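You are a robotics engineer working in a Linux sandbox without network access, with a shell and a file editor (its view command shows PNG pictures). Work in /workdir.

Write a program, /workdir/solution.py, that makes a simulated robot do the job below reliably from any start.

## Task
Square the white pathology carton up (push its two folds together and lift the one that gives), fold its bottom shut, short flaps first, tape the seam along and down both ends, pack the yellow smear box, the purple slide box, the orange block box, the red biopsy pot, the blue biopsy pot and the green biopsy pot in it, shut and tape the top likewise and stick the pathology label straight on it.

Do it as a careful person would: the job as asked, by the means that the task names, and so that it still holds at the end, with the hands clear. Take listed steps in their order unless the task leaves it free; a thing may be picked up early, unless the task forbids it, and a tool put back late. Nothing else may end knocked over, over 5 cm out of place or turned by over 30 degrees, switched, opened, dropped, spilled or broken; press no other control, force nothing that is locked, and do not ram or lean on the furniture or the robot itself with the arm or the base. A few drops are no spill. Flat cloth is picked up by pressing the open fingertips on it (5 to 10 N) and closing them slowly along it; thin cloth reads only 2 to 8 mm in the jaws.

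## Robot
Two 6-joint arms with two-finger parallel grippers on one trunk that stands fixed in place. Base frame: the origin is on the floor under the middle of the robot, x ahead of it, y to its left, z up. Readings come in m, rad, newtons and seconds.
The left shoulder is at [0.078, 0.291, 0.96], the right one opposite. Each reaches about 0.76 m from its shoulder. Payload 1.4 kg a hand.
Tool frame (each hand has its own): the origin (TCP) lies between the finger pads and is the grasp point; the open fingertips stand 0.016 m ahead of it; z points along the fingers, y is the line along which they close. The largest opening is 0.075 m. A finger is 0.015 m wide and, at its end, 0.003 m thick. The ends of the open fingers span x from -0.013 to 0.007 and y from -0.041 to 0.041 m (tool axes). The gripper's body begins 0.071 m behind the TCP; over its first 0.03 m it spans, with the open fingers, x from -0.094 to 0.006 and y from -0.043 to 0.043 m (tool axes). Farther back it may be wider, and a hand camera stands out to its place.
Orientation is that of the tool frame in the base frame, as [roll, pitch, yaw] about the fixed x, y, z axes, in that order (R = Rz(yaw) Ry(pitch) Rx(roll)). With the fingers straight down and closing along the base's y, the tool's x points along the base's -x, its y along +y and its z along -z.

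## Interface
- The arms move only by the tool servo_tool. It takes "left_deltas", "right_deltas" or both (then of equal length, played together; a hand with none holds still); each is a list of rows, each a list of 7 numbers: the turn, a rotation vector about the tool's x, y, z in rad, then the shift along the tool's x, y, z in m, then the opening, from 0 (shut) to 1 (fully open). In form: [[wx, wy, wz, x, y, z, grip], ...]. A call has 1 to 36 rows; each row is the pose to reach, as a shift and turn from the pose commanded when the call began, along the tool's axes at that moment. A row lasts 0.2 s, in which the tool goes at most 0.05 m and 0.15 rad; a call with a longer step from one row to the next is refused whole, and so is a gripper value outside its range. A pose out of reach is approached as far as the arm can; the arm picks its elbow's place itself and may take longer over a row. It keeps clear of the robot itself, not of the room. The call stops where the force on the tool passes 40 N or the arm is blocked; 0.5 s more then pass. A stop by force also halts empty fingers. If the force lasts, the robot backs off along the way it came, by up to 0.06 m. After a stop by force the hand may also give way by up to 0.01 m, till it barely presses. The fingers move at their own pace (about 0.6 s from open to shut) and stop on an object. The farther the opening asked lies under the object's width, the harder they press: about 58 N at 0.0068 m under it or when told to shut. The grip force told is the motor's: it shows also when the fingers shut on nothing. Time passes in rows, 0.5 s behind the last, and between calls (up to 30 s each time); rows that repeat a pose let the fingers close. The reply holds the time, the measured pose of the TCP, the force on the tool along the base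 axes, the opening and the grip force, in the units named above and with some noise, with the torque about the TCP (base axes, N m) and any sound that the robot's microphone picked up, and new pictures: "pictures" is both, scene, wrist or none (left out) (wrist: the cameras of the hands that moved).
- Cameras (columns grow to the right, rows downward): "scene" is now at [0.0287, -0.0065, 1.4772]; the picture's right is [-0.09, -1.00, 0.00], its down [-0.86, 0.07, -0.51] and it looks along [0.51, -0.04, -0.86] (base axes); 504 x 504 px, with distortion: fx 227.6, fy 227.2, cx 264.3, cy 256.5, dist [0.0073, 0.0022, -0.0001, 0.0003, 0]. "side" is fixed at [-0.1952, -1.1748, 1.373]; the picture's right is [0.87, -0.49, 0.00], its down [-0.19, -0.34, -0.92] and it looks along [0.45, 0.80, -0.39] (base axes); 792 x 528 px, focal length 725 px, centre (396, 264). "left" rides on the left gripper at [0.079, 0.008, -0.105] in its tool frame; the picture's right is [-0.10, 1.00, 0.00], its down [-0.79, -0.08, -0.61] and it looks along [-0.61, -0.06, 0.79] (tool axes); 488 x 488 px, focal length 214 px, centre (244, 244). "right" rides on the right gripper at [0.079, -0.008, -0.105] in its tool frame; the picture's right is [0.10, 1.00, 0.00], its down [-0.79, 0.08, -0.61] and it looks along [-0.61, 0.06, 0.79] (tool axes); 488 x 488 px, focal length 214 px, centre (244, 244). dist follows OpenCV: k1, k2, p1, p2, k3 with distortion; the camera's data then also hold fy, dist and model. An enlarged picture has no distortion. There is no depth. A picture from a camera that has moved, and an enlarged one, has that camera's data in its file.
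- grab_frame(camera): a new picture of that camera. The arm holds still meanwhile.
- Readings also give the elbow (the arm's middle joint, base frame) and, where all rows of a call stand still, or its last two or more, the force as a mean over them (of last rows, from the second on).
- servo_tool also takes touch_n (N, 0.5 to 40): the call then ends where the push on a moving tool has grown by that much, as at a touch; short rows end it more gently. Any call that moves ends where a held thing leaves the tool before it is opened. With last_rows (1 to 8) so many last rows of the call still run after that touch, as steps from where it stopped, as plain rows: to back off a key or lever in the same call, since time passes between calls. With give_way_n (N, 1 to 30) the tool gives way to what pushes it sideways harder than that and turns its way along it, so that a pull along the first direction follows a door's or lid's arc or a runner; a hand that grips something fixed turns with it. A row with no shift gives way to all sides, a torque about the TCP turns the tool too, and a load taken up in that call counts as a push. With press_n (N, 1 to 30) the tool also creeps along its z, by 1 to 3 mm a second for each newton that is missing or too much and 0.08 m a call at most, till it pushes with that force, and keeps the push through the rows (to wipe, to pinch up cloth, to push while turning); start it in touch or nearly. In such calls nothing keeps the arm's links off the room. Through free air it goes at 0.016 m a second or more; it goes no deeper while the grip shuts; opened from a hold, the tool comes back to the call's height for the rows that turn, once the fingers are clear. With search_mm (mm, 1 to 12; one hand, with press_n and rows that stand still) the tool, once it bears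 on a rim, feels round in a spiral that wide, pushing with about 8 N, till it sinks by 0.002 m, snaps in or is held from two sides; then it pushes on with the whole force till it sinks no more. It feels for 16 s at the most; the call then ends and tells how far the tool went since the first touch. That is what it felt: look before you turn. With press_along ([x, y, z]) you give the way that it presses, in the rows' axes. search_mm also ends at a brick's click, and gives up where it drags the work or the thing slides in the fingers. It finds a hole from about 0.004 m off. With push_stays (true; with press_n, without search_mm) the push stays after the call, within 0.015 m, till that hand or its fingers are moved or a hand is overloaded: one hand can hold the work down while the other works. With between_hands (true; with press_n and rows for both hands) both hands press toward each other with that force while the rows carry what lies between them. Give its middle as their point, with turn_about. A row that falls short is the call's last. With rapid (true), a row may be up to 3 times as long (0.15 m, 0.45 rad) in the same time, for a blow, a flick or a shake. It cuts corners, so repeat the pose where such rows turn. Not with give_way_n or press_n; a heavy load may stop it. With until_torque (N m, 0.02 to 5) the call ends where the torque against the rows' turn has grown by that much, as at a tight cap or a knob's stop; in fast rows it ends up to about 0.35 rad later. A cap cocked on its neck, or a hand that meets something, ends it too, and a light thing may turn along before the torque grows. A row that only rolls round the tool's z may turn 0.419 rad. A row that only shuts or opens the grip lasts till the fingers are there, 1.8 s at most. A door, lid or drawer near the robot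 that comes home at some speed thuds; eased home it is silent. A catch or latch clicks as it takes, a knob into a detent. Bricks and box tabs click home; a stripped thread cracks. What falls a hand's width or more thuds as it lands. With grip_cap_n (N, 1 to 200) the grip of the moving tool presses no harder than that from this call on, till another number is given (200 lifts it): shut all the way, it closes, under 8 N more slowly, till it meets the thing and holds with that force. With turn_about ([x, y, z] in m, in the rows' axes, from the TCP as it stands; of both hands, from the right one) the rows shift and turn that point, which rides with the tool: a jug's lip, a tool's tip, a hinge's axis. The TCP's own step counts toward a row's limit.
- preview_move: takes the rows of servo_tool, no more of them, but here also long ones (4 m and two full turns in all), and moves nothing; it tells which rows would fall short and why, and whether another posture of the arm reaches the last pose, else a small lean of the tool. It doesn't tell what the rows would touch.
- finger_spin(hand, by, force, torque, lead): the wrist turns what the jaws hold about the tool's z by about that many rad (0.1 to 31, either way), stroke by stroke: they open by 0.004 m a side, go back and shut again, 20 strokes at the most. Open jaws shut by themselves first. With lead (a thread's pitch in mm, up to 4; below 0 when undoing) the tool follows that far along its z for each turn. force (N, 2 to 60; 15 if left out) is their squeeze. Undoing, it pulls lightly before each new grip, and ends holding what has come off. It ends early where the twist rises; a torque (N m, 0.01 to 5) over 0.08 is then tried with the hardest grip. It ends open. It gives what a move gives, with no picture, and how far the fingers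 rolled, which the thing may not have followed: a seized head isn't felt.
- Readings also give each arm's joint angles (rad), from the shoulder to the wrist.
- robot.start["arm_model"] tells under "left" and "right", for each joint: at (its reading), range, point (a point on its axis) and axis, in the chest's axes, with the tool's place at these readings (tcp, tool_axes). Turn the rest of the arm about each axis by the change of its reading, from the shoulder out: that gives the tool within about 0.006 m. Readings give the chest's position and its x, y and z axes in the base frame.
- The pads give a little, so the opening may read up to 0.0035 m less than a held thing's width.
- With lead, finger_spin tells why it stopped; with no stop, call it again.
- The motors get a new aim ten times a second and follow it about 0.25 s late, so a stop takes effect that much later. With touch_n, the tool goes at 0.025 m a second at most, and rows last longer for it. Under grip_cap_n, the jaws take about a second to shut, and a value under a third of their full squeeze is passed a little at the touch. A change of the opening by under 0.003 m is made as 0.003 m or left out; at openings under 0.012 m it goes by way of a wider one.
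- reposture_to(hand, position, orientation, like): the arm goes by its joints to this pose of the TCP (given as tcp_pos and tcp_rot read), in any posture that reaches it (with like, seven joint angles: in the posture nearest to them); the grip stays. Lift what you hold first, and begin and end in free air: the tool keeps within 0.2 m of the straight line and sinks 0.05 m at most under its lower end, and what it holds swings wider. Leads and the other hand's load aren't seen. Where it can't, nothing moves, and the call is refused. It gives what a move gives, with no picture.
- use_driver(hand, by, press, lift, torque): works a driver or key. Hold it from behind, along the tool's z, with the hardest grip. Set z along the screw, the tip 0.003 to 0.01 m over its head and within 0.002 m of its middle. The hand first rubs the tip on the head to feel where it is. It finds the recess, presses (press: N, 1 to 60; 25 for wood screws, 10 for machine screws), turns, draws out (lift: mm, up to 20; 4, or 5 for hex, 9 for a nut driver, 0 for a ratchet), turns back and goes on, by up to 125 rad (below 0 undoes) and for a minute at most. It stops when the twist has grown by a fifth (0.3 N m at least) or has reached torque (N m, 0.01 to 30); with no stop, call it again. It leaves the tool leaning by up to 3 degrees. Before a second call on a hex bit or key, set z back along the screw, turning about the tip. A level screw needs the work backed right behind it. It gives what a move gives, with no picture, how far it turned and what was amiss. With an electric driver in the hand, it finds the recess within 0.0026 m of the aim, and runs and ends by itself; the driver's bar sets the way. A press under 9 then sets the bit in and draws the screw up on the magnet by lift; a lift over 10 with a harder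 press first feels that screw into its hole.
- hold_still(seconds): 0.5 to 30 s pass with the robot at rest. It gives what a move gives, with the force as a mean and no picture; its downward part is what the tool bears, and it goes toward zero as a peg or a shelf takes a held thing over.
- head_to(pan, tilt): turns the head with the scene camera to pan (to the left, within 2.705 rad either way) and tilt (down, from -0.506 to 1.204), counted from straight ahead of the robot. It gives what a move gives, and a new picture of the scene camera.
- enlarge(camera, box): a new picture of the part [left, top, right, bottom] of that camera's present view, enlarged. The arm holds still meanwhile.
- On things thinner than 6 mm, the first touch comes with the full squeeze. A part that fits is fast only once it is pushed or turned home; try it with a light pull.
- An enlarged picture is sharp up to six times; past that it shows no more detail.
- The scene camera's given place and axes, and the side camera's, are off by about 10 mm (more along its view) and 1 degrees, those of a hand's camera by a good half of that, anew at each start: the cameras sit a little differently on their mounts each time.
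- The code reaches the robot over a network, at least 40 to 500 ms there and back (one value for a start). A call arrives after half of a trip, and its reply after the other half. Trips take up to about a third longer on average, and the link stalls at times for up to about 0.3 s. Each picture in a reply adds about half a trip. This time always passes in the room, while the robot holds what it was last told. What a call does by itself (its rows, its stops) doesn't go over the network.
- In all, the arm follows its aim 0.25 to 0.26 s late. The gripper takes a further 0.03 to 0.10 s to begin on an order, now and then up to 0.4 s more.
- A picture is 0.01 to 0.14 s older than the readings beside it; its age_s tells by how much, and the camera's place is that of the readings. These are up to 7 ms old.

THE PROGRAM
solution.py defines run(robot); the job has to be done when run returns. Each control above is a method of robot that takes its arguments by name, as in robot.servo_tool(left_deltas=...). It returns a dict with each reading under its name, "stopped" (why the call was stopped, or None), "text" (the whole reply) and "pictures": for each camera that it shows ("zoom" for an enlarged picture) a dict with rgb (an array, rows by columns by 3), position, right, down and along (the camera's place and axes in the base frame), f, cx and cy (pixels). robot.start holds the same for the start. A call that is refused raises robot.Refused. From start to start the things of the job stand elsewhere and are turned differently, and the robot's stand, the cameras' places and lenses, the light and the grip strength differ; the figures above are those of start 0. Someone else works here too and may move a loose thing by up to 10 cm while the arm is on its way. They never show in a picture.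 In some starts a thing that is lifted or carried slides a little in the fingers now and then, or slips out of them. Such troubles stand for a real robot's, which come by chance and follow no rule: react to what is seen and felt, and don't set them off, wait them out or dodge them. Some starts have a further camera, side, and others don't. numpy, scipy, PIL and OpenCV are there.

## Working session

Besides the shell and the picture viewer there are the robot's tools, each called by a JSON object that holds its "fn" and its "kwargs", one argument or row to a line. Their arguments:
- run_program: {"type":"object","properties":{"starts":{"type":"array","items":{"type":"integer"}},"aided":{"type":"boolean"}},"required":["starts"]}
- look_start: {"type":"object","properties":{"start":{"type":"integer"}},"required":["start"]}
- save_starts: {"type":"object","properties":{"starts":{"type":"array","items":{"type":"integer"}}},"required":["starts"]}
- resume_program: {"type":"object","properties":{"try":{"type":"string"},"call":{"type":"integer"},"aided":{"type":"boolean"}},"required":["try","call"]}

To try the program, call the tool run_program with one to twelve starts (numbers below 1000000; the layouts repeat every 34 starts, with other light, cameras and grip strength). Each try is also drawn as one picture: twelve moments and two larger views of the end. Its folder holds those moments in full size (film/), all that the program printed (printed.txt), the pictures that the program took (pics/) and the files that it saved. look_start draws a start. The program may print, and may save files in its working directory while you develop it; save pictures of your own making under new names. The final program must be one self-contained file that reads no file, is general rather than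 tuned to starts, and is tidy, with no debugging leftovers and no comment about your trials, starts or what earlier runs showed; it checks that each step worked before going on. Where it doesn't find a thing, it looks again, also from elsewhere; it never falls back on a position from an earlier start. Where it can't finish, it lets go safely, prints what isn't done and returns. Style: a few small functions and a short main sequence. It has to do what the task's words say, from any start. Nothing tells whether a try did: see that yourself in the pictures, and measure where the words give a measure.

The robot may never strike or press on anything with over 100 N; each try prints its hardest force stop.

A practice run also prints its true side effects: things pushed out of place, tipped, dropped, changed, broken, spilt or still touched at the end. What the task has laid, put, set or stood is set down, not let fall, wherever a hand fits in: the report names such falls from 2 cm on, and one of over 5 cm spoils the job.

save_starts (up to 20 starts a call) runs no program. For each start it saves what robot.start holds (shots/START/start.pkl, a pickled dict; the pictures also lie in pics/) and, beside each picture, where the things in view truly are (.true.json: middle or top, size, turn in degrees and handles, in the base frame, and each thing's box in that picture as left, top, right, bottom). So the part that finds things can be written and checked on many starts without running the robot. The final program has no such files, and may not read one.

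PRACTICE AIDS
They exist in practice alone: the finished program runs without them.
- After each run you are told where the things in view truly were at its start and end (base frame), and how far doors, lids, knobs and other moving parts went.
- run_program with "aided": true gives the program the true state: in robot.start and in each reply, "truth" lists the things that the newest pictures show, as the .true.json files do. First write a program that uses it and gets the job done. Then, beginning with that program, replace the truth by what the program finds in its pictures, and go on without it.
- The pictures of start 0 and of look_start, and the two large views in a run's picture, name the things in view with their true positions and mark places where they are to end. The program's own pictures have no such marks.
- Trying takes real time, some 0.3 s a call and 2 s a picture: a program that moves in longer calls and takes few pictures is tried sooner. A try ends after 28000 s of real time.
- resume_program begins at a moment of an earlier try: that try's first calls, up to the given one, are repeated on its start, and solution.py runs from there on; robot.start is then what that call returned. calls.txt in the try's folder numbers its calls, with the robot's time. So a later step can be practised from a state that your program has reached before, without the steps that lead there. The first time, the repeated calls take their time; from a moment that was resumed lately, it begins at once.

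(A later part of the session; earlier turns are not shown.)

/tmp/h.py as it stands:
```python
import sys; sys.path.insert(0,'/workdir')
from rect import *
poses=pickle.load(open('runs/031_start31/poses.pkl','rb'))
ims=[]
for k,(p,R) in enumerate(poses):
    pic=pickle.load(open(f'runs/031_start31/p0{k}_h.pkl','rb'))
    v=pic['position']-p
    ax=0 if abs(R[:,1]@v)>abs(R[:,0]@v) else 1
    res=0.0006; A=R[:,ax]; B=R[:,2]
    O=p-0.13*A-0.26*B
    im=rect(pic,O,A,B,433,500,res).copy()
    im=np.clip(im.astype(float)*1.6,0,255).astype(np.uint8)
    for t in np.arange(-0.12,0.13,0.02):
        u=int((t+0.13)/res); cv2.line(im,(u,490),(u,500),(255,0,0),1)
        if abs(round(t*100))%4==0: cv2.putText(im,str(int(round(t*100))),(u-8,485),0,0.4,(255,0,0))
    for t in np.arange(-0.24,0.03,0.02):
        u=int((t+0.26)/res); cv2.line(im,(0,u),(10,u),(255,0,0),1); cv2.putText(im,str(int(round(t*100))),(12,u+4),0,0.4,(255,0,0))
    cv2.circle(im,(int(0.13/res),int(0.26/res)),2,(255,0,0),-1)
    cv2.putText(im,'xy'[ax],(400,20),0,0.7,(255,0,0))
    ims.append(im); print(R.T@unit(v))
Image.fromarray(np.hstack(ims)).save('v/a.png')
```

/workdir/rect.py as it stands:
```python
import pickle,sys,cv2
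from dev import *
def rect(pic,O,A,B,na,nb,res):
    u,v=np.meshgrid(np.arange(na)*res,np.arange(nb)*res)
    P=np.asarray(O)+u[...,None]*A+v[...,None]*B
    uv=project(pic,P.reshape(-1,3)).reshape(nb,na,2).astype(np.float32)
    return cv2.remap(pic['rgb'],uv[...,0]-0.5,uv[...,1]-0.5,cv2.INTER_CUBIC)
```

```bash
cd /workdir; cat src/d_tape.py src/e_pack.py src/f_label.py src/z_main.py src/final.py
```

```text
# ---------------------------------------------------------------- the tape

GRIPPED = np.diag([1., -1, -1])
TAPING_HOLD = 0.05, GRIPPED
ROLLER = np.array([0.2345, -0.034, 0])


def gun_shape(place, axes):
    """Spheres that cover the tape gun, for a tool that is at place on its handle with these axes."""
    roll = [((0.126 + 0.04 * cosd(a), 0.025 + 0.04 * sind(a), z) for z in (-0.015, 0.015)) for a in range(0, 360, 45)]
    shape = beads(((-0.05, 0, 0), (0.07, 0, 0), 0.015), ((0.2345, -0.034, -0.016), (0.2345, -0.034, 0.016), 0.013),
                  ((0.07, 0, -0.023), (0.23, -0.03, -0.023), 0.006), *[(*ends, 0.014) for ends in roll])
    return np.column_stack([(shape[:, :3] - [place, 0, 0]) @ axes, shape[:, 3]])


def on_handle(gun, place, axes, up=0):
    """The right hand's pose on the handle of the lying gun."""
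    return gun.at(place, 0, up), gun.axes @ axes


def handle_leeway(bot, place, axes, *guns):
    return bot.leeway('right', [on_handle(gun, place, axes, up) for gun in guns for up in (0, 0.05)], 0.9, GUN)


def carrying(bot, *guns):
    """The hold (place, axes) from behind the handle with which the hand best reaches the gun at these poses."""
    holds = {pitch: (0.03, lean(*np.eye(3)[:2], pitch)) for pitch in (0, 15, -15, 30, -30, 42)}
    return holds[max(holds, key=lambda pitch: handle_leeway(bot, *holds[pitch], *guns) - abs(pitch) / 4000)]


def take_gun(bot, scene, hold):
    """Lift the gun by its handle; hold gives the hold for the gun's pose."""
    arm = bot.arm['right']
    arm.tip = np.zeros(3)
    for _ in range(3):
        gun = approach(bot, scene.find_gun, lambda gun: {'right': (*on_handle(gun, *hold(gun), 0.05), 0.9)},
                       lambda: scene.close_up('right', gun_wire, scene.gun))
        scene.hold = place, axes = hold(gun)
        bot.go('right', *on_handle(gun, place, axes), speed=0.06)
        bot.settle('right')
        bot.go('right', grip=0, rest=4, grip_cap_n=200)
        if arm.holds(0.022):
            arm.take(4.1, np.array([0.117 - place, 0.01, 0]) @ axes, gun_shape(place, axes))
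            if bot.go('right', *on_handle(gun, place, axes, 0.035), speed=0.08) and arm.holds(0.022):
                for name in GUN:
                    del bot.things[name]
                return
        arm.drop()
        bot.move({'right': [(None, None, 0.9), (None,), on_handle(gun, place, axes, 0.06)]})
    raise Trouble('the tape gun does not stay in the hand')


def lay_gun(bot, scene, gun):
    arm = bot.arm['right']
    arm.tip = np.zeros(3)
    p, R = on_handle(gun, *scene.hold)
    bot.travel('right', p + 0.035 * Z, R, speed=0.15)
    bot.settle('right')
    bot.go('right', p + 0.003 * Z, speed=0.05)
    arm.drop()
    bot.move({'right': [(p,), (p,), (p, R, 0.8), (p,), (p,), (p + 0.06 * Z,)]})
    scene.expect_gun(gun)


def gun_rest(bot, scene):
    """A free place where the hand can lay the gun down and take it the other way round."""
    arm = bot.arm['right']
    radius, facing, roll = grid(np.arange(0.24, 0.45, 0.02), np.arange(-90, 50, 3), [-104, -90, -76, 76, 90, 104]).T
    places = np.column_stack([arm.chain.points[0, :2] + radius[:, None] * np.column_stack([cosd(facing), sind(facing)]), facing + roll])
    points = np.vstack([patch(0.06, 0.055) + [0.13, 0.025, 0], patch(0.04, 0.025) + [0.21, -0.025, 0], patch(0.06, 0.025)]) + (TABLE + 0.025) * Z
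    work = [scene.spot(pose).block(0.085, 0.125, 0, 1) for pose in (FOLDING, TAPING)]
    room = scene.room(poses_spread(places, points), np.arange(len(points)) < 81, [scene.box.block(0.08, 0.115, -1, 1), *work])
    cost = 10 * (0.045 - room).clip(0) + 0.2 * np.linalg.norm(places[:, :2] - scene.home.top[:2], axis=1)
    cargo, arm.cargo = arm.cargo, beads()
    for values in places[cost.argsort()[:400]]:
        gun = Pose(values, values[2], TABLE + 0.029)
        if all(handle_leeway(bot, *hold, gun) > 0.003 for hold in (TAPING_HOLD, scene.hold)):
            dev('rest', gun.values, room[(places == values).all(1)][0])
            arm.cargo = cargo
            return gun
    raise Trouble('there is no room to turn the tape gun')


def turn_gun(bot, scene):
    """Lay the gun so that the hand can take it the other way round, which the wrist needs for taping."""
    take_gun(bot, scene, lambda gun: carrying(bot, gun))
    scene.home = scene.home if scene.rest else scene.gun
    scene.rest = gun_rest(bot, scene)
    lay_gun(bot, scene, scene.rest)


def fetch_gun(bot, scene):
    def hold(gun):
        if handle_leeway(bot, *TAPING_HOLD, gun) < -0.012:
            raise Unseen('the tape gun does not lie ready')
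        return TAPING_HOLD

    try:
        take_gun(bot, scene, hold)
    except Unseen:
        turn_gun(bot, scene)
        take_gun(bot, scene, hold)


def return_gun(bot, scene):
    """Put the gun back where it lay when it was first taken."""
    for _ in range(3):
        take_gun(bot, scene, lambda gun: carrying(bot, gun, scene.home))
        lay_gun(bot, scene, scene.home)
        bot.park()
        if scene.find_gun().off(scene.home) < 0.045:
            return
    raise Trouble('the tape gun is not back in its place')


def roll_along(bot, stops, into, force, drag=NO_PUSH):
    """Roll the tape on along a face through the stops (p, R), at the depth that is felt."""
    arm = bot.arm['right']
    for p, R in stops:
        bot.go('right', p + into * ((arm.goal - p) @ into), R, push=force * into + drag, speed=0.04, rest=0)
        arm.learn(into)
        dev('roll', arm.at - p)
        if abs((arm.goal - p) @ into) > 0.03:
            raise Trouble('the roller lost the carton')


def tape(bot, scene):
    """Run one strip up the right end, along the seam and down the left end, and cut it."""
    left, right = bot.arm['left'], bot.arm['right']
    bot.park('right')
    box = hold_shut(bot, scene)
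    fetch_gun(bot, scene)
    U, V = box.U, box.V
    right.tip, lie = GRIPPED @ (ROLLER - [TAPING_HOLD[0], 0, 0]), GRIPPED

    def gun(tilt):
        return turn(np.radians(np.interp(tilt, [38, 55], [0, 7])) * V) @ np.column_stack([-Z, -V, -U]) @ yawed(tilt) @ lie.T

    def at(v, z):
        return box.at(0, v, z)

    bot.travel('right', box.at(-0.1, -0.17, -0.01), gun(-25), speed=0.18)
    middle, lie = scene.sight_gun(*TAPING_HOLD)
    right.tip, lie = middle + lie @ ROLLER, GRIPPED @ turn(turn_of(GRIPPED @ lie) / 2)
    dev('roller')
    bot.go('right', at(-0.155, -0.047), gun(-25), speed=0.1)
    bot.settle('right', tries=3)
    bot.go('right', at(-0.128, -0.05), speed=0.04)
    roll_along(bot, [(at(-0.125, z), gun(-25)) for z in (-0.05, -0.04, -0.03, -0.02, -0.01)], V, 7)
    p = right.goal
    bot.move({'right': [(p + 0.01 * Z, None, None, 4 * V), (p + 0.02 * Z, None, None, V), (p + 0.028 * Z + 0.008 * V, None, None, NO_PUSH),
                        (p + 0.025 * Z + 0.022 * V,)]}, speed=0.03)
    roll_along(bot, [(at(-0.098, 0.014), gun(-25))], -Z, 3)
    roll_along(bot, [(at(v, 0.014), gun(-25)) for v in (-0.096, -0.08, -0.06, -0.04, -0.02)], -Z, 8)
    askew = box.moved(0, 0, 0, -18)
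    bot.move({'left': [(None, None, None, NO_PUSH), (left.goal + 0.025 * Z,), (box.at(0.063, 0.05, 0.03), lean(-askew.V, askew.U, 48, -40), 0),
                       (box.at(0.063, 0.05, 0.015),)]}, speed=0.08)
    bot.settle('left')
    bot.move({'left': [(box.at(0.063, 0.05, 0.003),), (None, None, None, -18 * Z)]}, speed=0.04)
    dev('beside')
    roll_along(bot, [(at(v, 0.014), gun(tilt)) for v, tilt in ((0, -20), (0.02, -10), (0.04, 0), (0.06, 15), (0.08, 28), (0.098, 38))], -Z, 8)
    p = right.goal
    steep = max(tilt for tilt in (46, 50, 54, 58, 62) if tilt == 46 or right.reaches((at(0.11, -0.065), gun(tilt)), (at(0.13, -0.02), gun(tilt))))
    dev('say', 'steep', steep)
    bot.move({'right': [(p + 0.008 * V, None, None, -3 * Z), (p + 0.02 * V, None, None, NO_PUSH), (p + 0.036 * V - 0.006 * Z, gun(46))]}, speed=0.03)
    bot.track([{'right': (p + 0.034 * V - 0.032 * Z, gun(steep), None, NO_PUSH)}], speed=0.03, within=0.003, most=3)
    dev('roll', right.at - right.goal)
    dev('say', right.push, (p - box.top) @ box.axes)
    down = (right.goal - box.top)[2]
    bot.go('left', push=4 * V - 18 * Z)
    roll_along(bot, [(at(0.125, down), gun(steep))], -V, 2, -1.5 * Z)
    roll_along(bot, [(at(0.125, down - z), gun(steep)) for z in (0, 0.01, 0.02, 0.03, 0.04)], -V, 6, -1.5 * Z)
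    dev('rolled')
    for tilt in (48, 40, 32, 24):
        bot.go('right', R=gun(tilt), push=-4 * V, spin=0.3)
        dev('cut', tilt)
        if bot.heard('snap'):
            break
    bot.move({'right': [(None, None, None, NO_PUSH), (right.goal + 0.02 * V, gun(42)), (right.goal + 0.02 * V + 0.1 * Z, gun(20))]}, speed=0.08)
    dev('taped')
    scene.expect_box(box, 0, [90] * 4)
    bot.move({'left': [(None, None, None, NO_PUSH), (left.goal + 0.04 * (Z + U),)]})
    bot.park('left')
    lay_gun(bot, scene, scene.rest)


# ---------------------------------------------------------------- the contents

PAD = np.array([-0.005, 0, 0.004])
# For each thing: its place in the carton (u, v), the hand's pitch and tilt there, and how far ahead of its middle it is held.
BERTHS = {'yellow smear box': (0.034, -0.025, 11, 13, 0.029), 'purple slide box': (-0.034, -0.025, 11, -13, 0.029),
          'orange block box': (0.032, -0.074, 38, 13, 0), 'red biopsy pot': (-0.033, -0.072, 37, -12, 0),
          'blue biopsy pot': (0.033, -0.071, 36, 12, 0), 'green biopsy pot': (-0.033, -0.071, 36, -12, 0)}


def item_grasp(bot, item, name):
    """The left hand's pose on a thing, with room round the hand and as near as can be to the pitch that it will have in the carton."""
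    (length, width, _), (*_, pitch, _, ahead) = ITEMS[name][1], BERTHS[name]
    angles, tilts = (np.arange(0, 360, 20), [0]) if length == width else ([0, 180], [-24, -12, 0, 12, 24])
    best = -0.1, None
    for angle, more, tilt in sorted(grid(angles, [-20, -10, 0, 10, 20, 27, 34], tilts), key=lambda way: np.hypot(*way[1:])):
        way, cost = Pose(item.top, angle + item.angle * (length > width), item.top[2]), (more ** 2 + tilt ** 2) / 30000
        p, R = way.at(ahead, 0, -0.004), lean(way.U, way.V, pitch + more, tilt)
        if 0.015 - cost > best[0]:
            best = max(best, (bot.leeway('left', [(p, R), (p + 0.06 * Z, R)], (width + 0.022) / 0.075, [name]) - cost, p, R), key=lambda grasp: grasp[0])
    if best[1] is None:
        raise Trouble(f'the {name} is out of reach')
    dev('more', name, best)
    return best[1:]


def take_item(bot, scene, name):
    arm, size = bot.arm['left'], ITEMS[name][1]

    def over(item):
        p, R = item_grasp(bot, item, name)
        return {'left': (p + 0.05 * Z, R, (size[1] + 0.022) / 0.075)}

    arm.tip = PAD
    item = approach(bot, lambda: scene.find_item(name), over,
                    lambda: scene.close_up('left', lambda values: item_wire(values, size), scene.items[name]), scene.items[name])
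    bot.go('left', arm.goal - 0.05 * Z, speed=0.06)
    bot.settle('left')
    bot.go('left', grip=0, rest=7, grip_cap_n=10)
    dev('peek', 'gripped', arm.at, 0.3)
    corners = item.spread(grid(*[[0.012 - s / 2, s / 2 - 0.012] for s in size[:2]], [0.012 - size[2]]))
    arm.take(0.4, NO_PUSH, np.column_stack([(corners - arm.p) @ arm.R, [0.013] * 4]))
    del bot.things[name]
    if not (arm.holds(size[1]) and bot.go('left', arm.goal + 0.06 * Z) and arm.holds(size[1])):
        raise Trouble(f'the {name} is not in the hand')


def put_item(bot, scene, name):
    """Lower the held thing down the middle of the carton, lean it toward its place and set it down."""
    arm, (_, width, height), (u, v, pitch, tilt, _) = bot.arm['left'], ITEMS[name][1], BERTHS[name]
    low = (height - 0.004) * cosd(tilt) + width / 2 * sind(abs(tilt))

    def way_down(box):
        steps = [(0, -0.065, 0.24, 38, 0), (0, -0.065, 0.15, 38, 0), (0, min(v, -0.052), 0.1, max(pitch + 6, 33), 0),
                 (0.6 * u, min(v, -0.04), 0.056, max(pitch + 6, 27), 0.7 * tilt), (u, v, low, pitch, tilt)]
        return [(box.at(u, v, z - 0.096), lean(-box.V, box.U, pitch, tilt), None) for u, v, z, pitch, tilt in steps]

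    way = way_down(approach(bot, scene.find_box, lambda box: {'left': way_down(box)[0]}, lambda: scene.box_close_up('left')))
    for part in (way[1:3], way[3:4]):
        bot.move({'left': part}, speed=0.08, spin=0.4)
        bot.settle('left', within=0.003, tries=1)
    bot.move({'left': way[4:]}, speed=0.04, spin=0.3)
    dev('peek', 'low', arm.at, 0.3, 'left')
    if not arm.holds(width):
        raise Trouble(f'the {name} has slipped out of the hand')
    arm.drop()
    bot.go('left', grip=(width + 0.009) / 0.075, rest=4, grip_cap_n=200)
    bot.move({'left': [(arm.goal - 0.02 * arm.R[:, 2],), way[2], *way[1::-1]]}, speed=0.1)
    dev('peek', 'packed', arm.at, 0.3, 'left')
    dev('items')


def pack(bot, scene):
    """The hand reaches the middle and one end of the carton's floor, so the carton is turned half round for the last two things."""
    for name in ITEMS:
        if name == 'blue biopsy pot':
            shift_box(bot, scene, FOLDING.moved(0.02, 0, 0, 85))
            scene.expect_box(scene.box.moved(0, 0, 0, -180))
            shift_box(bot, scene, FOLDING.moved(0, 0, 0, -8), 'right')
            bot.park('right')
            dev('turned')
        take_item(bot, scene, name)
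        put_item(bot, scene, name)
    bot.park()


# ---------------------------------------------------------------- the label

LABEL_U = -0.034


def label_grip(along, bend):
    """Tool frame that pinches the end of a label, from its left a little, and bends that end up."""
    ahead, up = cosd(bend) * along - sind(bend) * Z, sind(bend) * along + cosd(bend) * Z
    z = cosd(20) * ahead - sind(20) * np.cross(Z, along)
    return frame(z, np.cross(up, z))


def take_label(bot, scene):
    """Pinch the label's free end, as flat as the arm can, and peel it off."""
    arm = bot.arm['right']

    def way_in(label):
        for bend in (40, 48, 56, 64, 72):
            R = label_grip(label.U, bend)
            p = label.at(0.014 * cosd(bend) + 0.018 * sind(bend) - 0.057, 0, 0.018 * cosd(bend) - 0.014 * sind(bend))
            way = [(p - back * R[:, 2] + up * Z, R, 0.8) for back, up in ((0.04, 0.03), (0.03, 0), (0, 0))]
            postures = [arm.posture(*pose[:2]) for pose in way + [(p + 0.13 * Z + 0.03 * label.U, R)]]
            if all(q is not None and arm.chain.slack(q) > 0.05 and bot.clearance('right', q, 0.8, ['feeder']) > 0.005 for q in postures):
                dev('say', 'bend', bend)
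                return way
        raise Trouble('the label is out of reach')

    bot.park()
    arm.tip = TIP
    label = approach(bot, scene.find_label, lambda label: {'right': way_in(label)[0]}, lambda: scene.close_up('right', label_wire, scene.label))
    bot.move({'right': way_in(label)[1:]}, speed=0.05)
    bot.settle('right')
    dev('peek', 'at', arm.at, 0.16, 'side')
    bot.go('right', grip=0.35, grip_cap_n=200)
    bot.go('right', arm.goal + 0.012 * Z, grip=0, rest=5)
    dev('peek', 'shut', arm.at, 0.16, 'side')
    bot.go('right', arm.goal + 0.118 * Z + 0.03 * label.U, speed=0.05)
    dev('peek', 'up', arm.at - 0.03 * Z, 0.2, 'side')
    arm.take(0, NO_PUSH, beads(*[(TIP + across, TIP + across + 0.1 * np.array([sind(20), 0, cosd(20)]), 0.015)
                                 for across in np.outer([-0.03, 0.03], [cosd(20), 0, -sind(20)])]))


def stick_label(bot, scene):
    """Set the label's far end on the near flap, lower the rest and draw the fingers out from under it."""
    arm = bot.arm['right']

    def laid(box, slope, up=0):
        return box.at(LABEL_U, 0.057 - 0.099 * cosd(slope), 0.004 + 0.099 * sind(slope) + up), label_grip(box.V, 45), 0

    box = approach(bot, scene.find_box, lambda box: {'right': laid(box, 52, 0.025)})
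    arm.drop()
    shift, twist = scene.sight_label(arm.goal, box.V, 52)
    dev('say', shift, twist, str(bot.T['pathology label']))
    way = [(p - shift, turn(-twist) @ R) for p, R, _ in [laid(box, 52, 0.012)] + [laid(box, slope) for slope in (52, 40, 28, 16, 6)]]
    bot.move({'right': way[:1]}, speed=0.05)
    bot.settle('right', within=0.0015, tries=3)
    bot.move({'right': way[1:]}, speed=0.03)
    dev('peek', 'laid', box.top, 0.3, 'side')
    bot.go('right', grip=0.25, rest=4)
    out = arm.goal - 0.035 * unit(arm.R[:, 2] * [1, 1, 0])
    bot.move({'right': [(out,), (out + 0.04 * Z,)]}, speed=0.04)
    bot.park()


def rub_label(bot, scene):
    """Press the label on in its middle, then rub it all over with the fingertips."""
    arm = bot.arm['left']
    arm.tip = TIP
    label = approach(bot, scene.find_stuck_label, lambda label: {'left': (label.at(0, 0, 0.03), lean(-label.U, -label.V, 30), 0)})
    bot.move({'left': [(label.at(0, 0, 0.002),), (None, None, None, -7 * Z)]}, speed=0.04)
    strokes = [(-0.05, 0), (0.05, 0)] + [(u * way, v) for v, way in ((0.026, 1), (0.009, -1), (-0.009, 1), (-0.026, -1)) for u in (0.05, -0.05)]
    bot.move({'left': [(label.at(u, v, 0.002),) for u, v in strokes]}, speed=0.04)
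    dev('peek', 'rubbed', label.top, 0.3, 'side')
    bot.move({'left': [(None, None, None, NO_PUSH), (arm.goal + 0.05 * Z,)]}, speed=0.06)
    bot.park()
    if abs(wrap(scene.find_stuck_label().angle - scene.box.angle - 90)) > 5:
        raise Trouble('the label is not straight')
    dev('say', str(bot.T['pathology label']))


def survey(bot, scene):
    bot.park()
    scene.calibrate()
    scene.survey()
    for h in HANDS:
        scene.calibrate_hand(h)


STEPS = [('survey', survey), ('square', square_up),
         ('stand', lambda bot, scene: stand_up(bot, scene, UPTURNED)),
         ('shorts', fold_short_flaps), ('gunturn', turn_gun),
         ('shift', lambda bot, scene: shift_box(bot, scene, TAPING)),
         ('longs', fold_long_flaps), ('tape', tape), ('tipover', tip_over),
         ('stand2', lambda bot, scene: stand_up(bot, scene, UPRIGHT)),
         ('pack', pack), ('shorts2', fold_short_flaps),
         ('shift2', lambda bot, scene: shift_box(bot, scene, TAPING)),
         ('longs2', fold_long_flaps), ('tape2', tape), ('gunback', return_gun),
         ('turn', turn_box), ('peel', take_label), ('stick', stick_label), ('rub', rub_label)]


# ---------------------------------------------------------------- the job

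def survey(bot, scene):
    bot.park()
    scene.calibrate()
    scene.survey()
    for h in HANDS:
        scene.calibrate_hand(h)


def shut_and_tape(bot, scene):
    shift_box(bot, scene, TAPING)
    fold_long_flaps(bot, scene)
    tape(bot, scene)


JOB = [('finding the things', [survey]),
       ('squaring the carton up', [square_up, lambda bot, scene: stand_up(bot, scene, UPTURNED)]),
       ('shutting and taping the bottom', [fold_short_flaps, turn_gun, shut_and_tape]),
       ('packing', [tip_over, lambda bot, scene: stand_up(bot, scene, UPRIGHT), pack]),
       ('shutting and taping the top', [fold_short_flaps, shut_and_tape, return_gun]),
       ('labelling', [turn_box, take_label, stick_label, rub_label])]


def run(robot):
    bot = Bot(robot)
    scene = Scene(bot)
    for k, (_, steps) in enumerate(JOB):
        try:
            for step in steps:
                step(bot, scene)
        except (Trouble, robot.Refused) as trouble:
            print(f'Stopped: {trouble}. Not done:', ', '.join(name for name, _ in JOB[k:]))
            return
```

```bash
cd /workdir; cat h.py
```

```text
"""dev harness"""
import os, sys, pickle, json, time, traceback
from PIL import Image
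import main as m
from main import *
np.set_printoptions(precision=3, suppress=True, linewidth=200)
def ii(v): return '[' + ' '.join(str(int(round(x))) for x in np.ravel(v)) + ']'
def short(n): return n.replace('white pathology carton', 'C')
def conf(): return json.load(open('/workdir/conf.json'))
G = {}
import builtins
def print(*a, loud=False, **k):
    if 'bot' in G and not G['bot'].fake or G.get('live'):
        with open('log.txt', 'a') as f: builtins.print(*a, file=f, **k)
        if not loud: return
    builtins.print(*a, **k)
def talks(stage): t = conf()['talk']; return stage in t or 'all' in t
def line(up=2):
    f = sys._getframe(up)
    while f.f_code.co_name in ('call', 'go', 'both', 'track', 'move', 'travel', 'approach', 'park', 'play', '<listcomp>', 'settle'): f = f.f_back
    return f'{f.f_code.co_name[:8]}:{f.f_lineno}'
class DevBot(Bot):
    def __init__(self, robot):
        self.n = 0; self.T = {'pathology label': {}, 'C left wall': {}}; self.fresh = []; self.stage = ''; self.worst = {}; self.pn = 0
        Bot.__init__(self, robot); self.upd(robot.start); self.side = robot.start['pictures'].get('side')
    @property
    def fake(self): return isinstance(self.robot, Fake)
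    def upd(self, r):
        if r.get('pictures') and r.get('truth') is not None:
            self.fresh = [short(t['name']) for t in r['truth']]
            for t in r['truth']: self.T[short(t['name'])] = t
    def call(self, name, **kw):
        reply = Bot.call(self, name, **kw); self.n += 1; self.upd(reply)
        odd = [l for l in reply.get('text', '').split('\n') if l and not l.startswith(('time', 'left_', 'right_', 'chest', 'head', 'left joints', 'right joints', 'heard', 'stops so far'))]
        if odd and name not in ('enlarge', 'grab_frame', 'head_to'): print('   NOTE', self.n, self.stage, str(odd)[:200], loud=True)
        if name == 'servo_tool' and not self.fake:
            with open('trace.txt', 'a') as f:
                builtins.print(self.n, self.stage, line(), *[h[0] + ii(a.at * 1000) + 'e' + ii((a.at - a.goal) * 1000) + 'F' + ii(a.push) + f'w{a.width * 1000:.0f} q' + ii(a.q * 100) + ii((a.q - a.wanted) * 100) for h, a in self.arm.items() if h + '_deltas' in kw], self.sounds(), file=f)
        if self.heard('thud') or self.heard('crack'): print('   SOUND', self.n, self.stage, self.sounds(), loud=True)
        return reply
    def move(self, paths, **kw):
        ok = Bot.move(self, paths, **kw)
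        if self.fake:
            for h in paths:
                but = [k for k in self.things if k in ('carton', 'table', *G.get('skip', ()))] + (list(GUN) if line().startswith(('take_gun', 'lay_gun')) else list(ITEMS) if line().startswith('take_ite') else ['feeder'] if line().startswith('take_lab') else [])
                g = float(self.clearance(h, self.arm[h].wanted, but=but)); s = self.arm[h].chain.slack(self.arm[h].wanted)
                if os.environ.get('GAPS'): print(line(), h[0], round(g, 3), round(s, 2), end=' | ')
                for key, val in ((h[0] + 'gap', g), (h[0] + 'slack', s)):
                    if val < self.worst.get(key, (9,))[0]: self.worst[key] = (round(float(val), 3), line())
        return ok
    def route(self, h, goal, grip, but):
        if os.environ.get('NOROUTE'): return goal[None]
        a = self.arm[h]; w = Bot.route(self, h, goal, grip, but); extra = np.linalg.norm(np.diff(np.vstack([a.wanted, w]), axis=0), axis=1).sum() - np.linalg.norm(goal - a.wanted)
        if extra > max(0.8, self.worst.get('detour', (0,))[0]): self.worst['detour'] = (round(float(extra), 1), line())
        return w
    def sounds(self): return ' '.join(l[7:] for l in self.last['text'].split('\n') if l.startswith('heard'))
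    def angles(self):
        T = self.T; return ' '.join(f"{''.join(w[0] for w in k.split()[1:])}={T[k]['now']:.0f}" for k in sorted(self.fresh) if 'now' in T[k] and k.startswith('C '))
    def save(self, name, rgb, **data):
        Image.fromarray(rgb).save(f'p{self.pn:03d}_{name}.png')
        if data: pickle.dump(dict(data, truth={k: self.T[k] for k in self.fresh}, q={h: (a.q, a.width) for h, a in self.arm.items()}, stage=self.stage), open(f'p{self.pn:03d}_{name}.pkl', 'wb'))
        self.pn += 1
def peek(name, P, size=0.5, cam='side'):
    bot, scene = G['bot'], G['scene']; P = np.array(P, float)
    if cam in HANDS: pic = bot.call('grab_frame', camera=cam)['pictures'][cam]
    elif cam == 'side' and bot.side:
        v = View(bot.side, np.zeros(6)); u, w = v.project(P); H, W = v.rgb.shape[:2]; h = min(size / 2 / v.pixel_size(P), W / 2 - 1); hv = h * H / W
        u = np.clip(u, h, W - h); w = np.clip(w, hv, H - hv); pic = bot.call('enlarge', camera=cam, box=[int(u - h), int(w - hv), int(u + h), int(w + hv)])['pictures']['zoom']
    else: pic = scene.look(P, size).picture
    bot.save(name, pic['rgb'], pic=pic, mount=scene.mounts, gains=scene.gains, box=scene.box)
def draw(view, out, col=(255, 0, 255)):
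    img = np.ascontiguousarray(view.rgb.clip(0, 255).astype(np.uint8)); i, s, n = view.marks(*out)
    for u, v in view.project(between(out[0], i, s)): cv2.circle(img, (int(u + .5), int(v + .5)), 1, col, -1)
    return img
def dev(tag, *x):
    bot, scene = G['bot'], G['scene']; talk = talks(bot.stage)
    if tag == 'miss':
        if x[1] / 0.03 * 57.3 > max(3, bot.worst.get('dev', (0,))[0]): bot.worst['dev'] = (round(x[1] / 0.03 * 57.3), x[0][0] + line(3))
        return
    if tag == 'more':
        more = round(np.degrees(np.arccos(-x[1][2][2, 2])) * np.sign(-x[1][2][2, 0]) - BERTHS[x[0]][2])
        if abs(more) > 10: bot.worst['more ' + x[0][:3]] = (more, '')
        return
    if tag == 'rest' and (talk or bot.fake): bot.worst['rest'] = (ii(x[0] * [100, 100, 1]), round(float(x[1]), 3))
    if tag == 'say' and str(x[0]) == 'bend' and x[1] > 48 and bot.fake: bot.worst['bend'] = (x[1], '')
    if tag == 'say' and str(x[0]) == 'steep' and x[1] < 55 and bot.fake: bot.worst['bend'] = (x[1], 'steep')
    if bot.fake: return
    if tag == 'fit':
        name, view, wire, values, seen, found = x; share = found.sum() / (seen.sum() + 1e-9)
        if name != 'carton': bot.save('fit_' + name.split()[0], draw(view, wire(values)), pic=view.picture, blind=view.blind, mount=scene.mounts, gains=scene.gains, values=values, box=scene.box, flaps=getattr(scene, 'flaps', None))
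        if name != 'carton' and (talk and name != 'carton2' or share < 0.7): print('   fit', bot.pn - 1, name[:8], f'{share:.2f}/{seen.sum():.0f}', ii(values * (np.r_[1000, 1000, np.ones(len(values) - 2)] if name not in ('held', 'close') else 1000 if name == 'held' else [1000, 1000, 1, 1000])), bot.angles() if name == 'carton2' else '')
        return
    if tag == 'hand':
        h, shots, shift, values, share = x; print(f'[{h[0]} {share:.2f}', ii(shift * 1000), ii(np.degrees(values) * 10), end='] ')
        if talk: bot.save('hand', np.vstack([np.hstack([draw(v, flat_wire(scene.box.values))[:330] for v, q in shots[k:k + 4]]) for k in (0, 4)]))
        return
    if not talk or tag == 'rest': return
    if tag == 'roll': print(ii(x[0] @ scene.box.axes * 1000) + bot.sounds()[:4], end=''); return
    if tag == 'say': print('  ', *[v if isinstance(v, str) else np.round(v, 3) for v in x]); return
    snd = bot.sounds(); offs = [h[0] + ii((a.at - a.goal) * 1000) for h, a in bot.arm.items() if a.push.any() or a.weight or a.error() > 0.004]
    if tag == 'items':
        print('  ', *[k.split()[0] + ii((np.array(bot.T[k]['centre']) - scene.box.top) @ scene.box.axes * 1000 + [0, 0, 96]) + f"t{bot.T[k].get('tilt', 0):.0f}" for k in ITEMS if k in bot.fresh and k not in bot.things]); return
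    if tag == 'roller':
        a = bot.arm['right']; peek(tag, a.at + 0.08 * Z, 0.42, 'scene'); g = bot.T.get('red tape gun')
        if 'red tape gun' in bot.fresh:
            H, C = np.array(g['handles'][0]), np.array(g['centre']); mid, lie = G['hold']; R = a.rot @ lie; H0 = a.pos + a.rot @ mid; dH, dC = H - H0, C - H0 - R @ [0.0937, 0.016, 0]
            print('   true-model H, C, roller', *[ii(d @ scene.box.axes * 1000) for d in (dH, dC, dH + (dC - dH) * 2.5)])
        return
    if tag == 'peek': peek(*x); print('  ', bot.pn - 1, x[0], *offs[:1], end=''); return
    else: peek(tag, scene.box.top, 0.55)
    t = bot.T.get('C', {}); print('  ', bot.pn - 1, tag, *[np.round(v, 3) for v in x], snd, bot.angles(), *((t['centre'], t['yaw'], t['tilt']) if 'C' in bot.fresh else ()), *offs)
m.dev = dev
class DevScene(Scene):
    def sight_gun(self, *a): G['hold'] = Scene.sight_gun(self, *a); return G['hold']
    def view(self, picture, *a):
        v = Scene.view(self, picture, *a); v.picture = picture; return v
class FakeScene(Scene):
    def calibrate(self): pass
    def calibrate_hand(self, h):
        for p, R in self.lookouts(h, self.box): self.bot.travel(h, p, R, 1)
        self.bot.park()
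    def survey(self):
        D = pickle.load(open(f'/workdir/fake/{self.layout}.pkl', 'rb')); self.free, self.inside = D['free'], D['inside']
        self.expect_box(D['box']); self.home = self.expect_gun(D['gun']); self.expect_label(D['label'])
        for k, p in D['items'].items(): self.expect_item(k, p)
    def find_flat(self): return self.box
    def find_box(self, *a): return self.box
    def close_up(self, h, wire, pose): return pose
    def find_gun(self, hand=None): return self.gun
    def sight_gun(self, place, axes): lie = axes.T @ turn([0, 0.06, 0]); return -place * lie[:, 0], lie
    def find_label(self): return self.label
    def sight_label(self, *a): return np.zeros(3), np.zeros(3)
    def find_stuck_label(self): return self.box.moved(-0.034, 0, 0.0025, 90)
    def find_item(self, name, hand=None): return self.items[name]
class Fake:
    def __init__(self, start): self.start = start; self.bot = None
    def __getattr__(self, name):
        def f(**kw):
            r = dict(self.bot.last, stopped=None, truth=None, text='', pictures={})
            if name == 'servo_tool':
                for h in HANDS:
                    st = np.diff(np.vstack([np.zeros(7), kw.get(h + '_deltas', [[0] * 7])]), axis=0)
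                    if np.linalg.norm(st[:, 3:6], axis=1).max() > 0.15 or np.linalg.norm(st[:, :3], axis=1).max() > 0.45: print('STEP too long', h, self.bot.stage)
            for h, a in self.bot.arm.items():
                p, R = a.told.pose(a.wanted); r[h + '_tcp_pos'] = p; r[h + '_tcp_rot'] = Rotation.from_matrix(R).as_euler('xyz'); r[h + '_joint angles'] = np.insert(a.wanted, 2, 0); r[h + '_gripper_width'] = 0.075 * a.grip
            return r
        return f
def staged(robot, layout=None, quiet=False):
    C = conf(); steps = list(m.STEPS); names = [n for n, f in steps]; fake = isinstance(robot, Fake); log = []
    if C.get('only'): steps = [(n, getattr(m, n, None) or dict(steps)[n]) for n in C['only']]
    if C['from'] and not quiet:
        run, stage = C['from'].split(); bot, scene = pickle.load(open(f'/workdir/{run}/ck_{stage}.pkl', 'rb')); bot.robot = robot; bot.pn = 0
        if not C.get('only'): steps = steps[names.index(stage) + 1:]
        if fake: scene.__class__ = FakeScene
    else:
        bot = DevBot(robot); scene = (FakeScene if fake else DevScene)(bot); scene.layout = layout
    if fake: robot.bot = bot
    else: G['live'] = True
    G.update(bot=bot, scene=scene)
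    if fake: m.Arm.holds = lambda *a: True
    for name, f in steps:
        bot.stage = name; bot.worst = {}; t = time.time()
        try: f(bot, scene)
        except Trouble as e:
            tb = [x for x in traceback.extract_tb(e.__traceback__) if x.name not in ('staged', '<lambda>', 'go', 'both', 'move', 'travel', 'reach', 'route', '<listcomp>')]
            msg = f"FAIL {name} {' '.join(f'{x.name[:8]}:{x.lineno}' for x in tb)} {e}"
            if quiet: return log + [msg]
            print(msg, 'call', bot.n, loud=True); break
        if not fake: bot.robot = None; pickle.dump((bot, scene), open(f'ck_{name}.pkl', 'wb')); bot.robot = robot
        if quiet: log += [f'{name} {k}={v[0]}@{v[1]}' for k, v in bot.worst.items() if k in ('bend', 'dev') or k.startswith('more') or k == 'detour' and v[0] > 2.5 or k == 'rest' and v[1] < 0.015 or k[1:] == 'gap' and v[0] < float(os.environ.get('G', -0.003)) or k[1:] == 'slack' and v[0] < float(os.environ.get('S', 0.01))]
        elif fake: print('==', name, *[f'{k}={v[0]}@{v[1]}' for k, v in bot.worst.items()], f'{time.time() - t:.1f}s')
        else: print(f'\n== {name} {bot.n}')
        if name == C['until']: break
    return log
def dry(n, quiet=True):
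    import h
    return h.staged(h.Fake(pickle.load(open(f'/workdir/shots/{n}/start.pkl', 'rb'))), n, quiet)
if __name__ == '__main__':
    if sys.argv[1:] == ['all']:
        with multiprocessing.Pool(os.cpu_count()) as pool:
            for n, log in enumerate(pool.map(dry, range(34))):
                if log: print(n, *[l.replace("'", '') for l in log], sep=' | ')
    else: dry(int(sys.argv[1]) if len(sys.argv) > 1 else 31, False)
```

```bash
cd /workdir/runs/106*; ls /workdir/runs | tail -10; cd /workdir/runs; for s in 0 26; do echo "--- $s"; grep -E "touch |squeez|half|square|overf|left " 106_start$s/log.txt | cut -c1-170 | head -30; done
```

```text
105_start28
105_start5
106_start0
106_start12
106_start19
106_start23
106_start26
106_start28
106_start33
106_start5
--- 0
   touch 0.363 -0.0 0.001
   24 touchR l[3 0 1]   squeeze 8 0.068 0.013
   touch 0.362 0.001 0.0
   30 touchR l[1 -2 0]   squeeze 8 0.061 0.015
   touch 0.349 0.001 -0.001
   touch 0.345 0.001 -0.001
   touch 0.35 0.001 -0.0
   touch 0.362 0.001 -0.0
   60 touchR l[-1 -2 0]   squeeze 8 0.06 0.017
FAIL square square_u:1188 the carton does not open call 435
--- 26
   touch 0.368 0.001 0.001
   20 touchR l[5 8 1]   squeeze 8 0.004 0.006
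   squeeze 12 0.006 0.014
   squeeze 16 0.009 0.016
   NOTE 138 square ['stopped in row 4 (right hand): the arm was blocked; the commanded pose is now the measured one']
   squeeze 20 -0.001 0.018
   NOTE 139 square ['stopped in row 14 (right hand): the arm was blocked; the commanded pose is now the measured one']
   squeeze 24 0.001 0.024
   21 squeezed  bbf=0 bw=173 lbf=0 ltf=0 lw=7 rbf=-0 rtf=-0 rw=7
   half 0.005
   touch 0.369 0.002 0.001
   27 touchR l[1 6 1]   squeeze 8 0.004 0.006
   squeeze 12 0.007 0.014
   squeeze 16 0.01 0.015
   squeeze 20 0.012 0.016
   NOTE 191 square ['stopped in row 4 (right hand): the arm was blocked; the commanded pose is now the measured one']
   squeeze 24 0.002 0.02
   NOTE 192 square ['stopped in row 16 (right hand): the arm was blocked; the commanded pose is now the measured one']
   squeeze 28 0.002 0.023
   28 squeezed  bbf=0 bw=173 lbf=-0 ltf=0 lw=7 rbf=0 rtf=0 rw=7
   half 0.006
   touch 0.369 0.002 0.001
   34 touchR l[1 8 1]   squeeze 8 0.004 0.004
   squeeze 12 0.006 0.014
   squeeze 16 0.009 0.015
   squeeze 20 0.012 0.016
   NOTE 245 square ['stopped in row 4 (right hand): the arm was blocked; the commanded pose is now the measured one']
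   squeeze 24 0.002 0.019
   NOTE 246 square ['stopped in row 16 (right hand): the arm was blocked; the commanded pose is now the measured one']
   squeeze 28 0.002 0.023bash: cd: too many arguments
```

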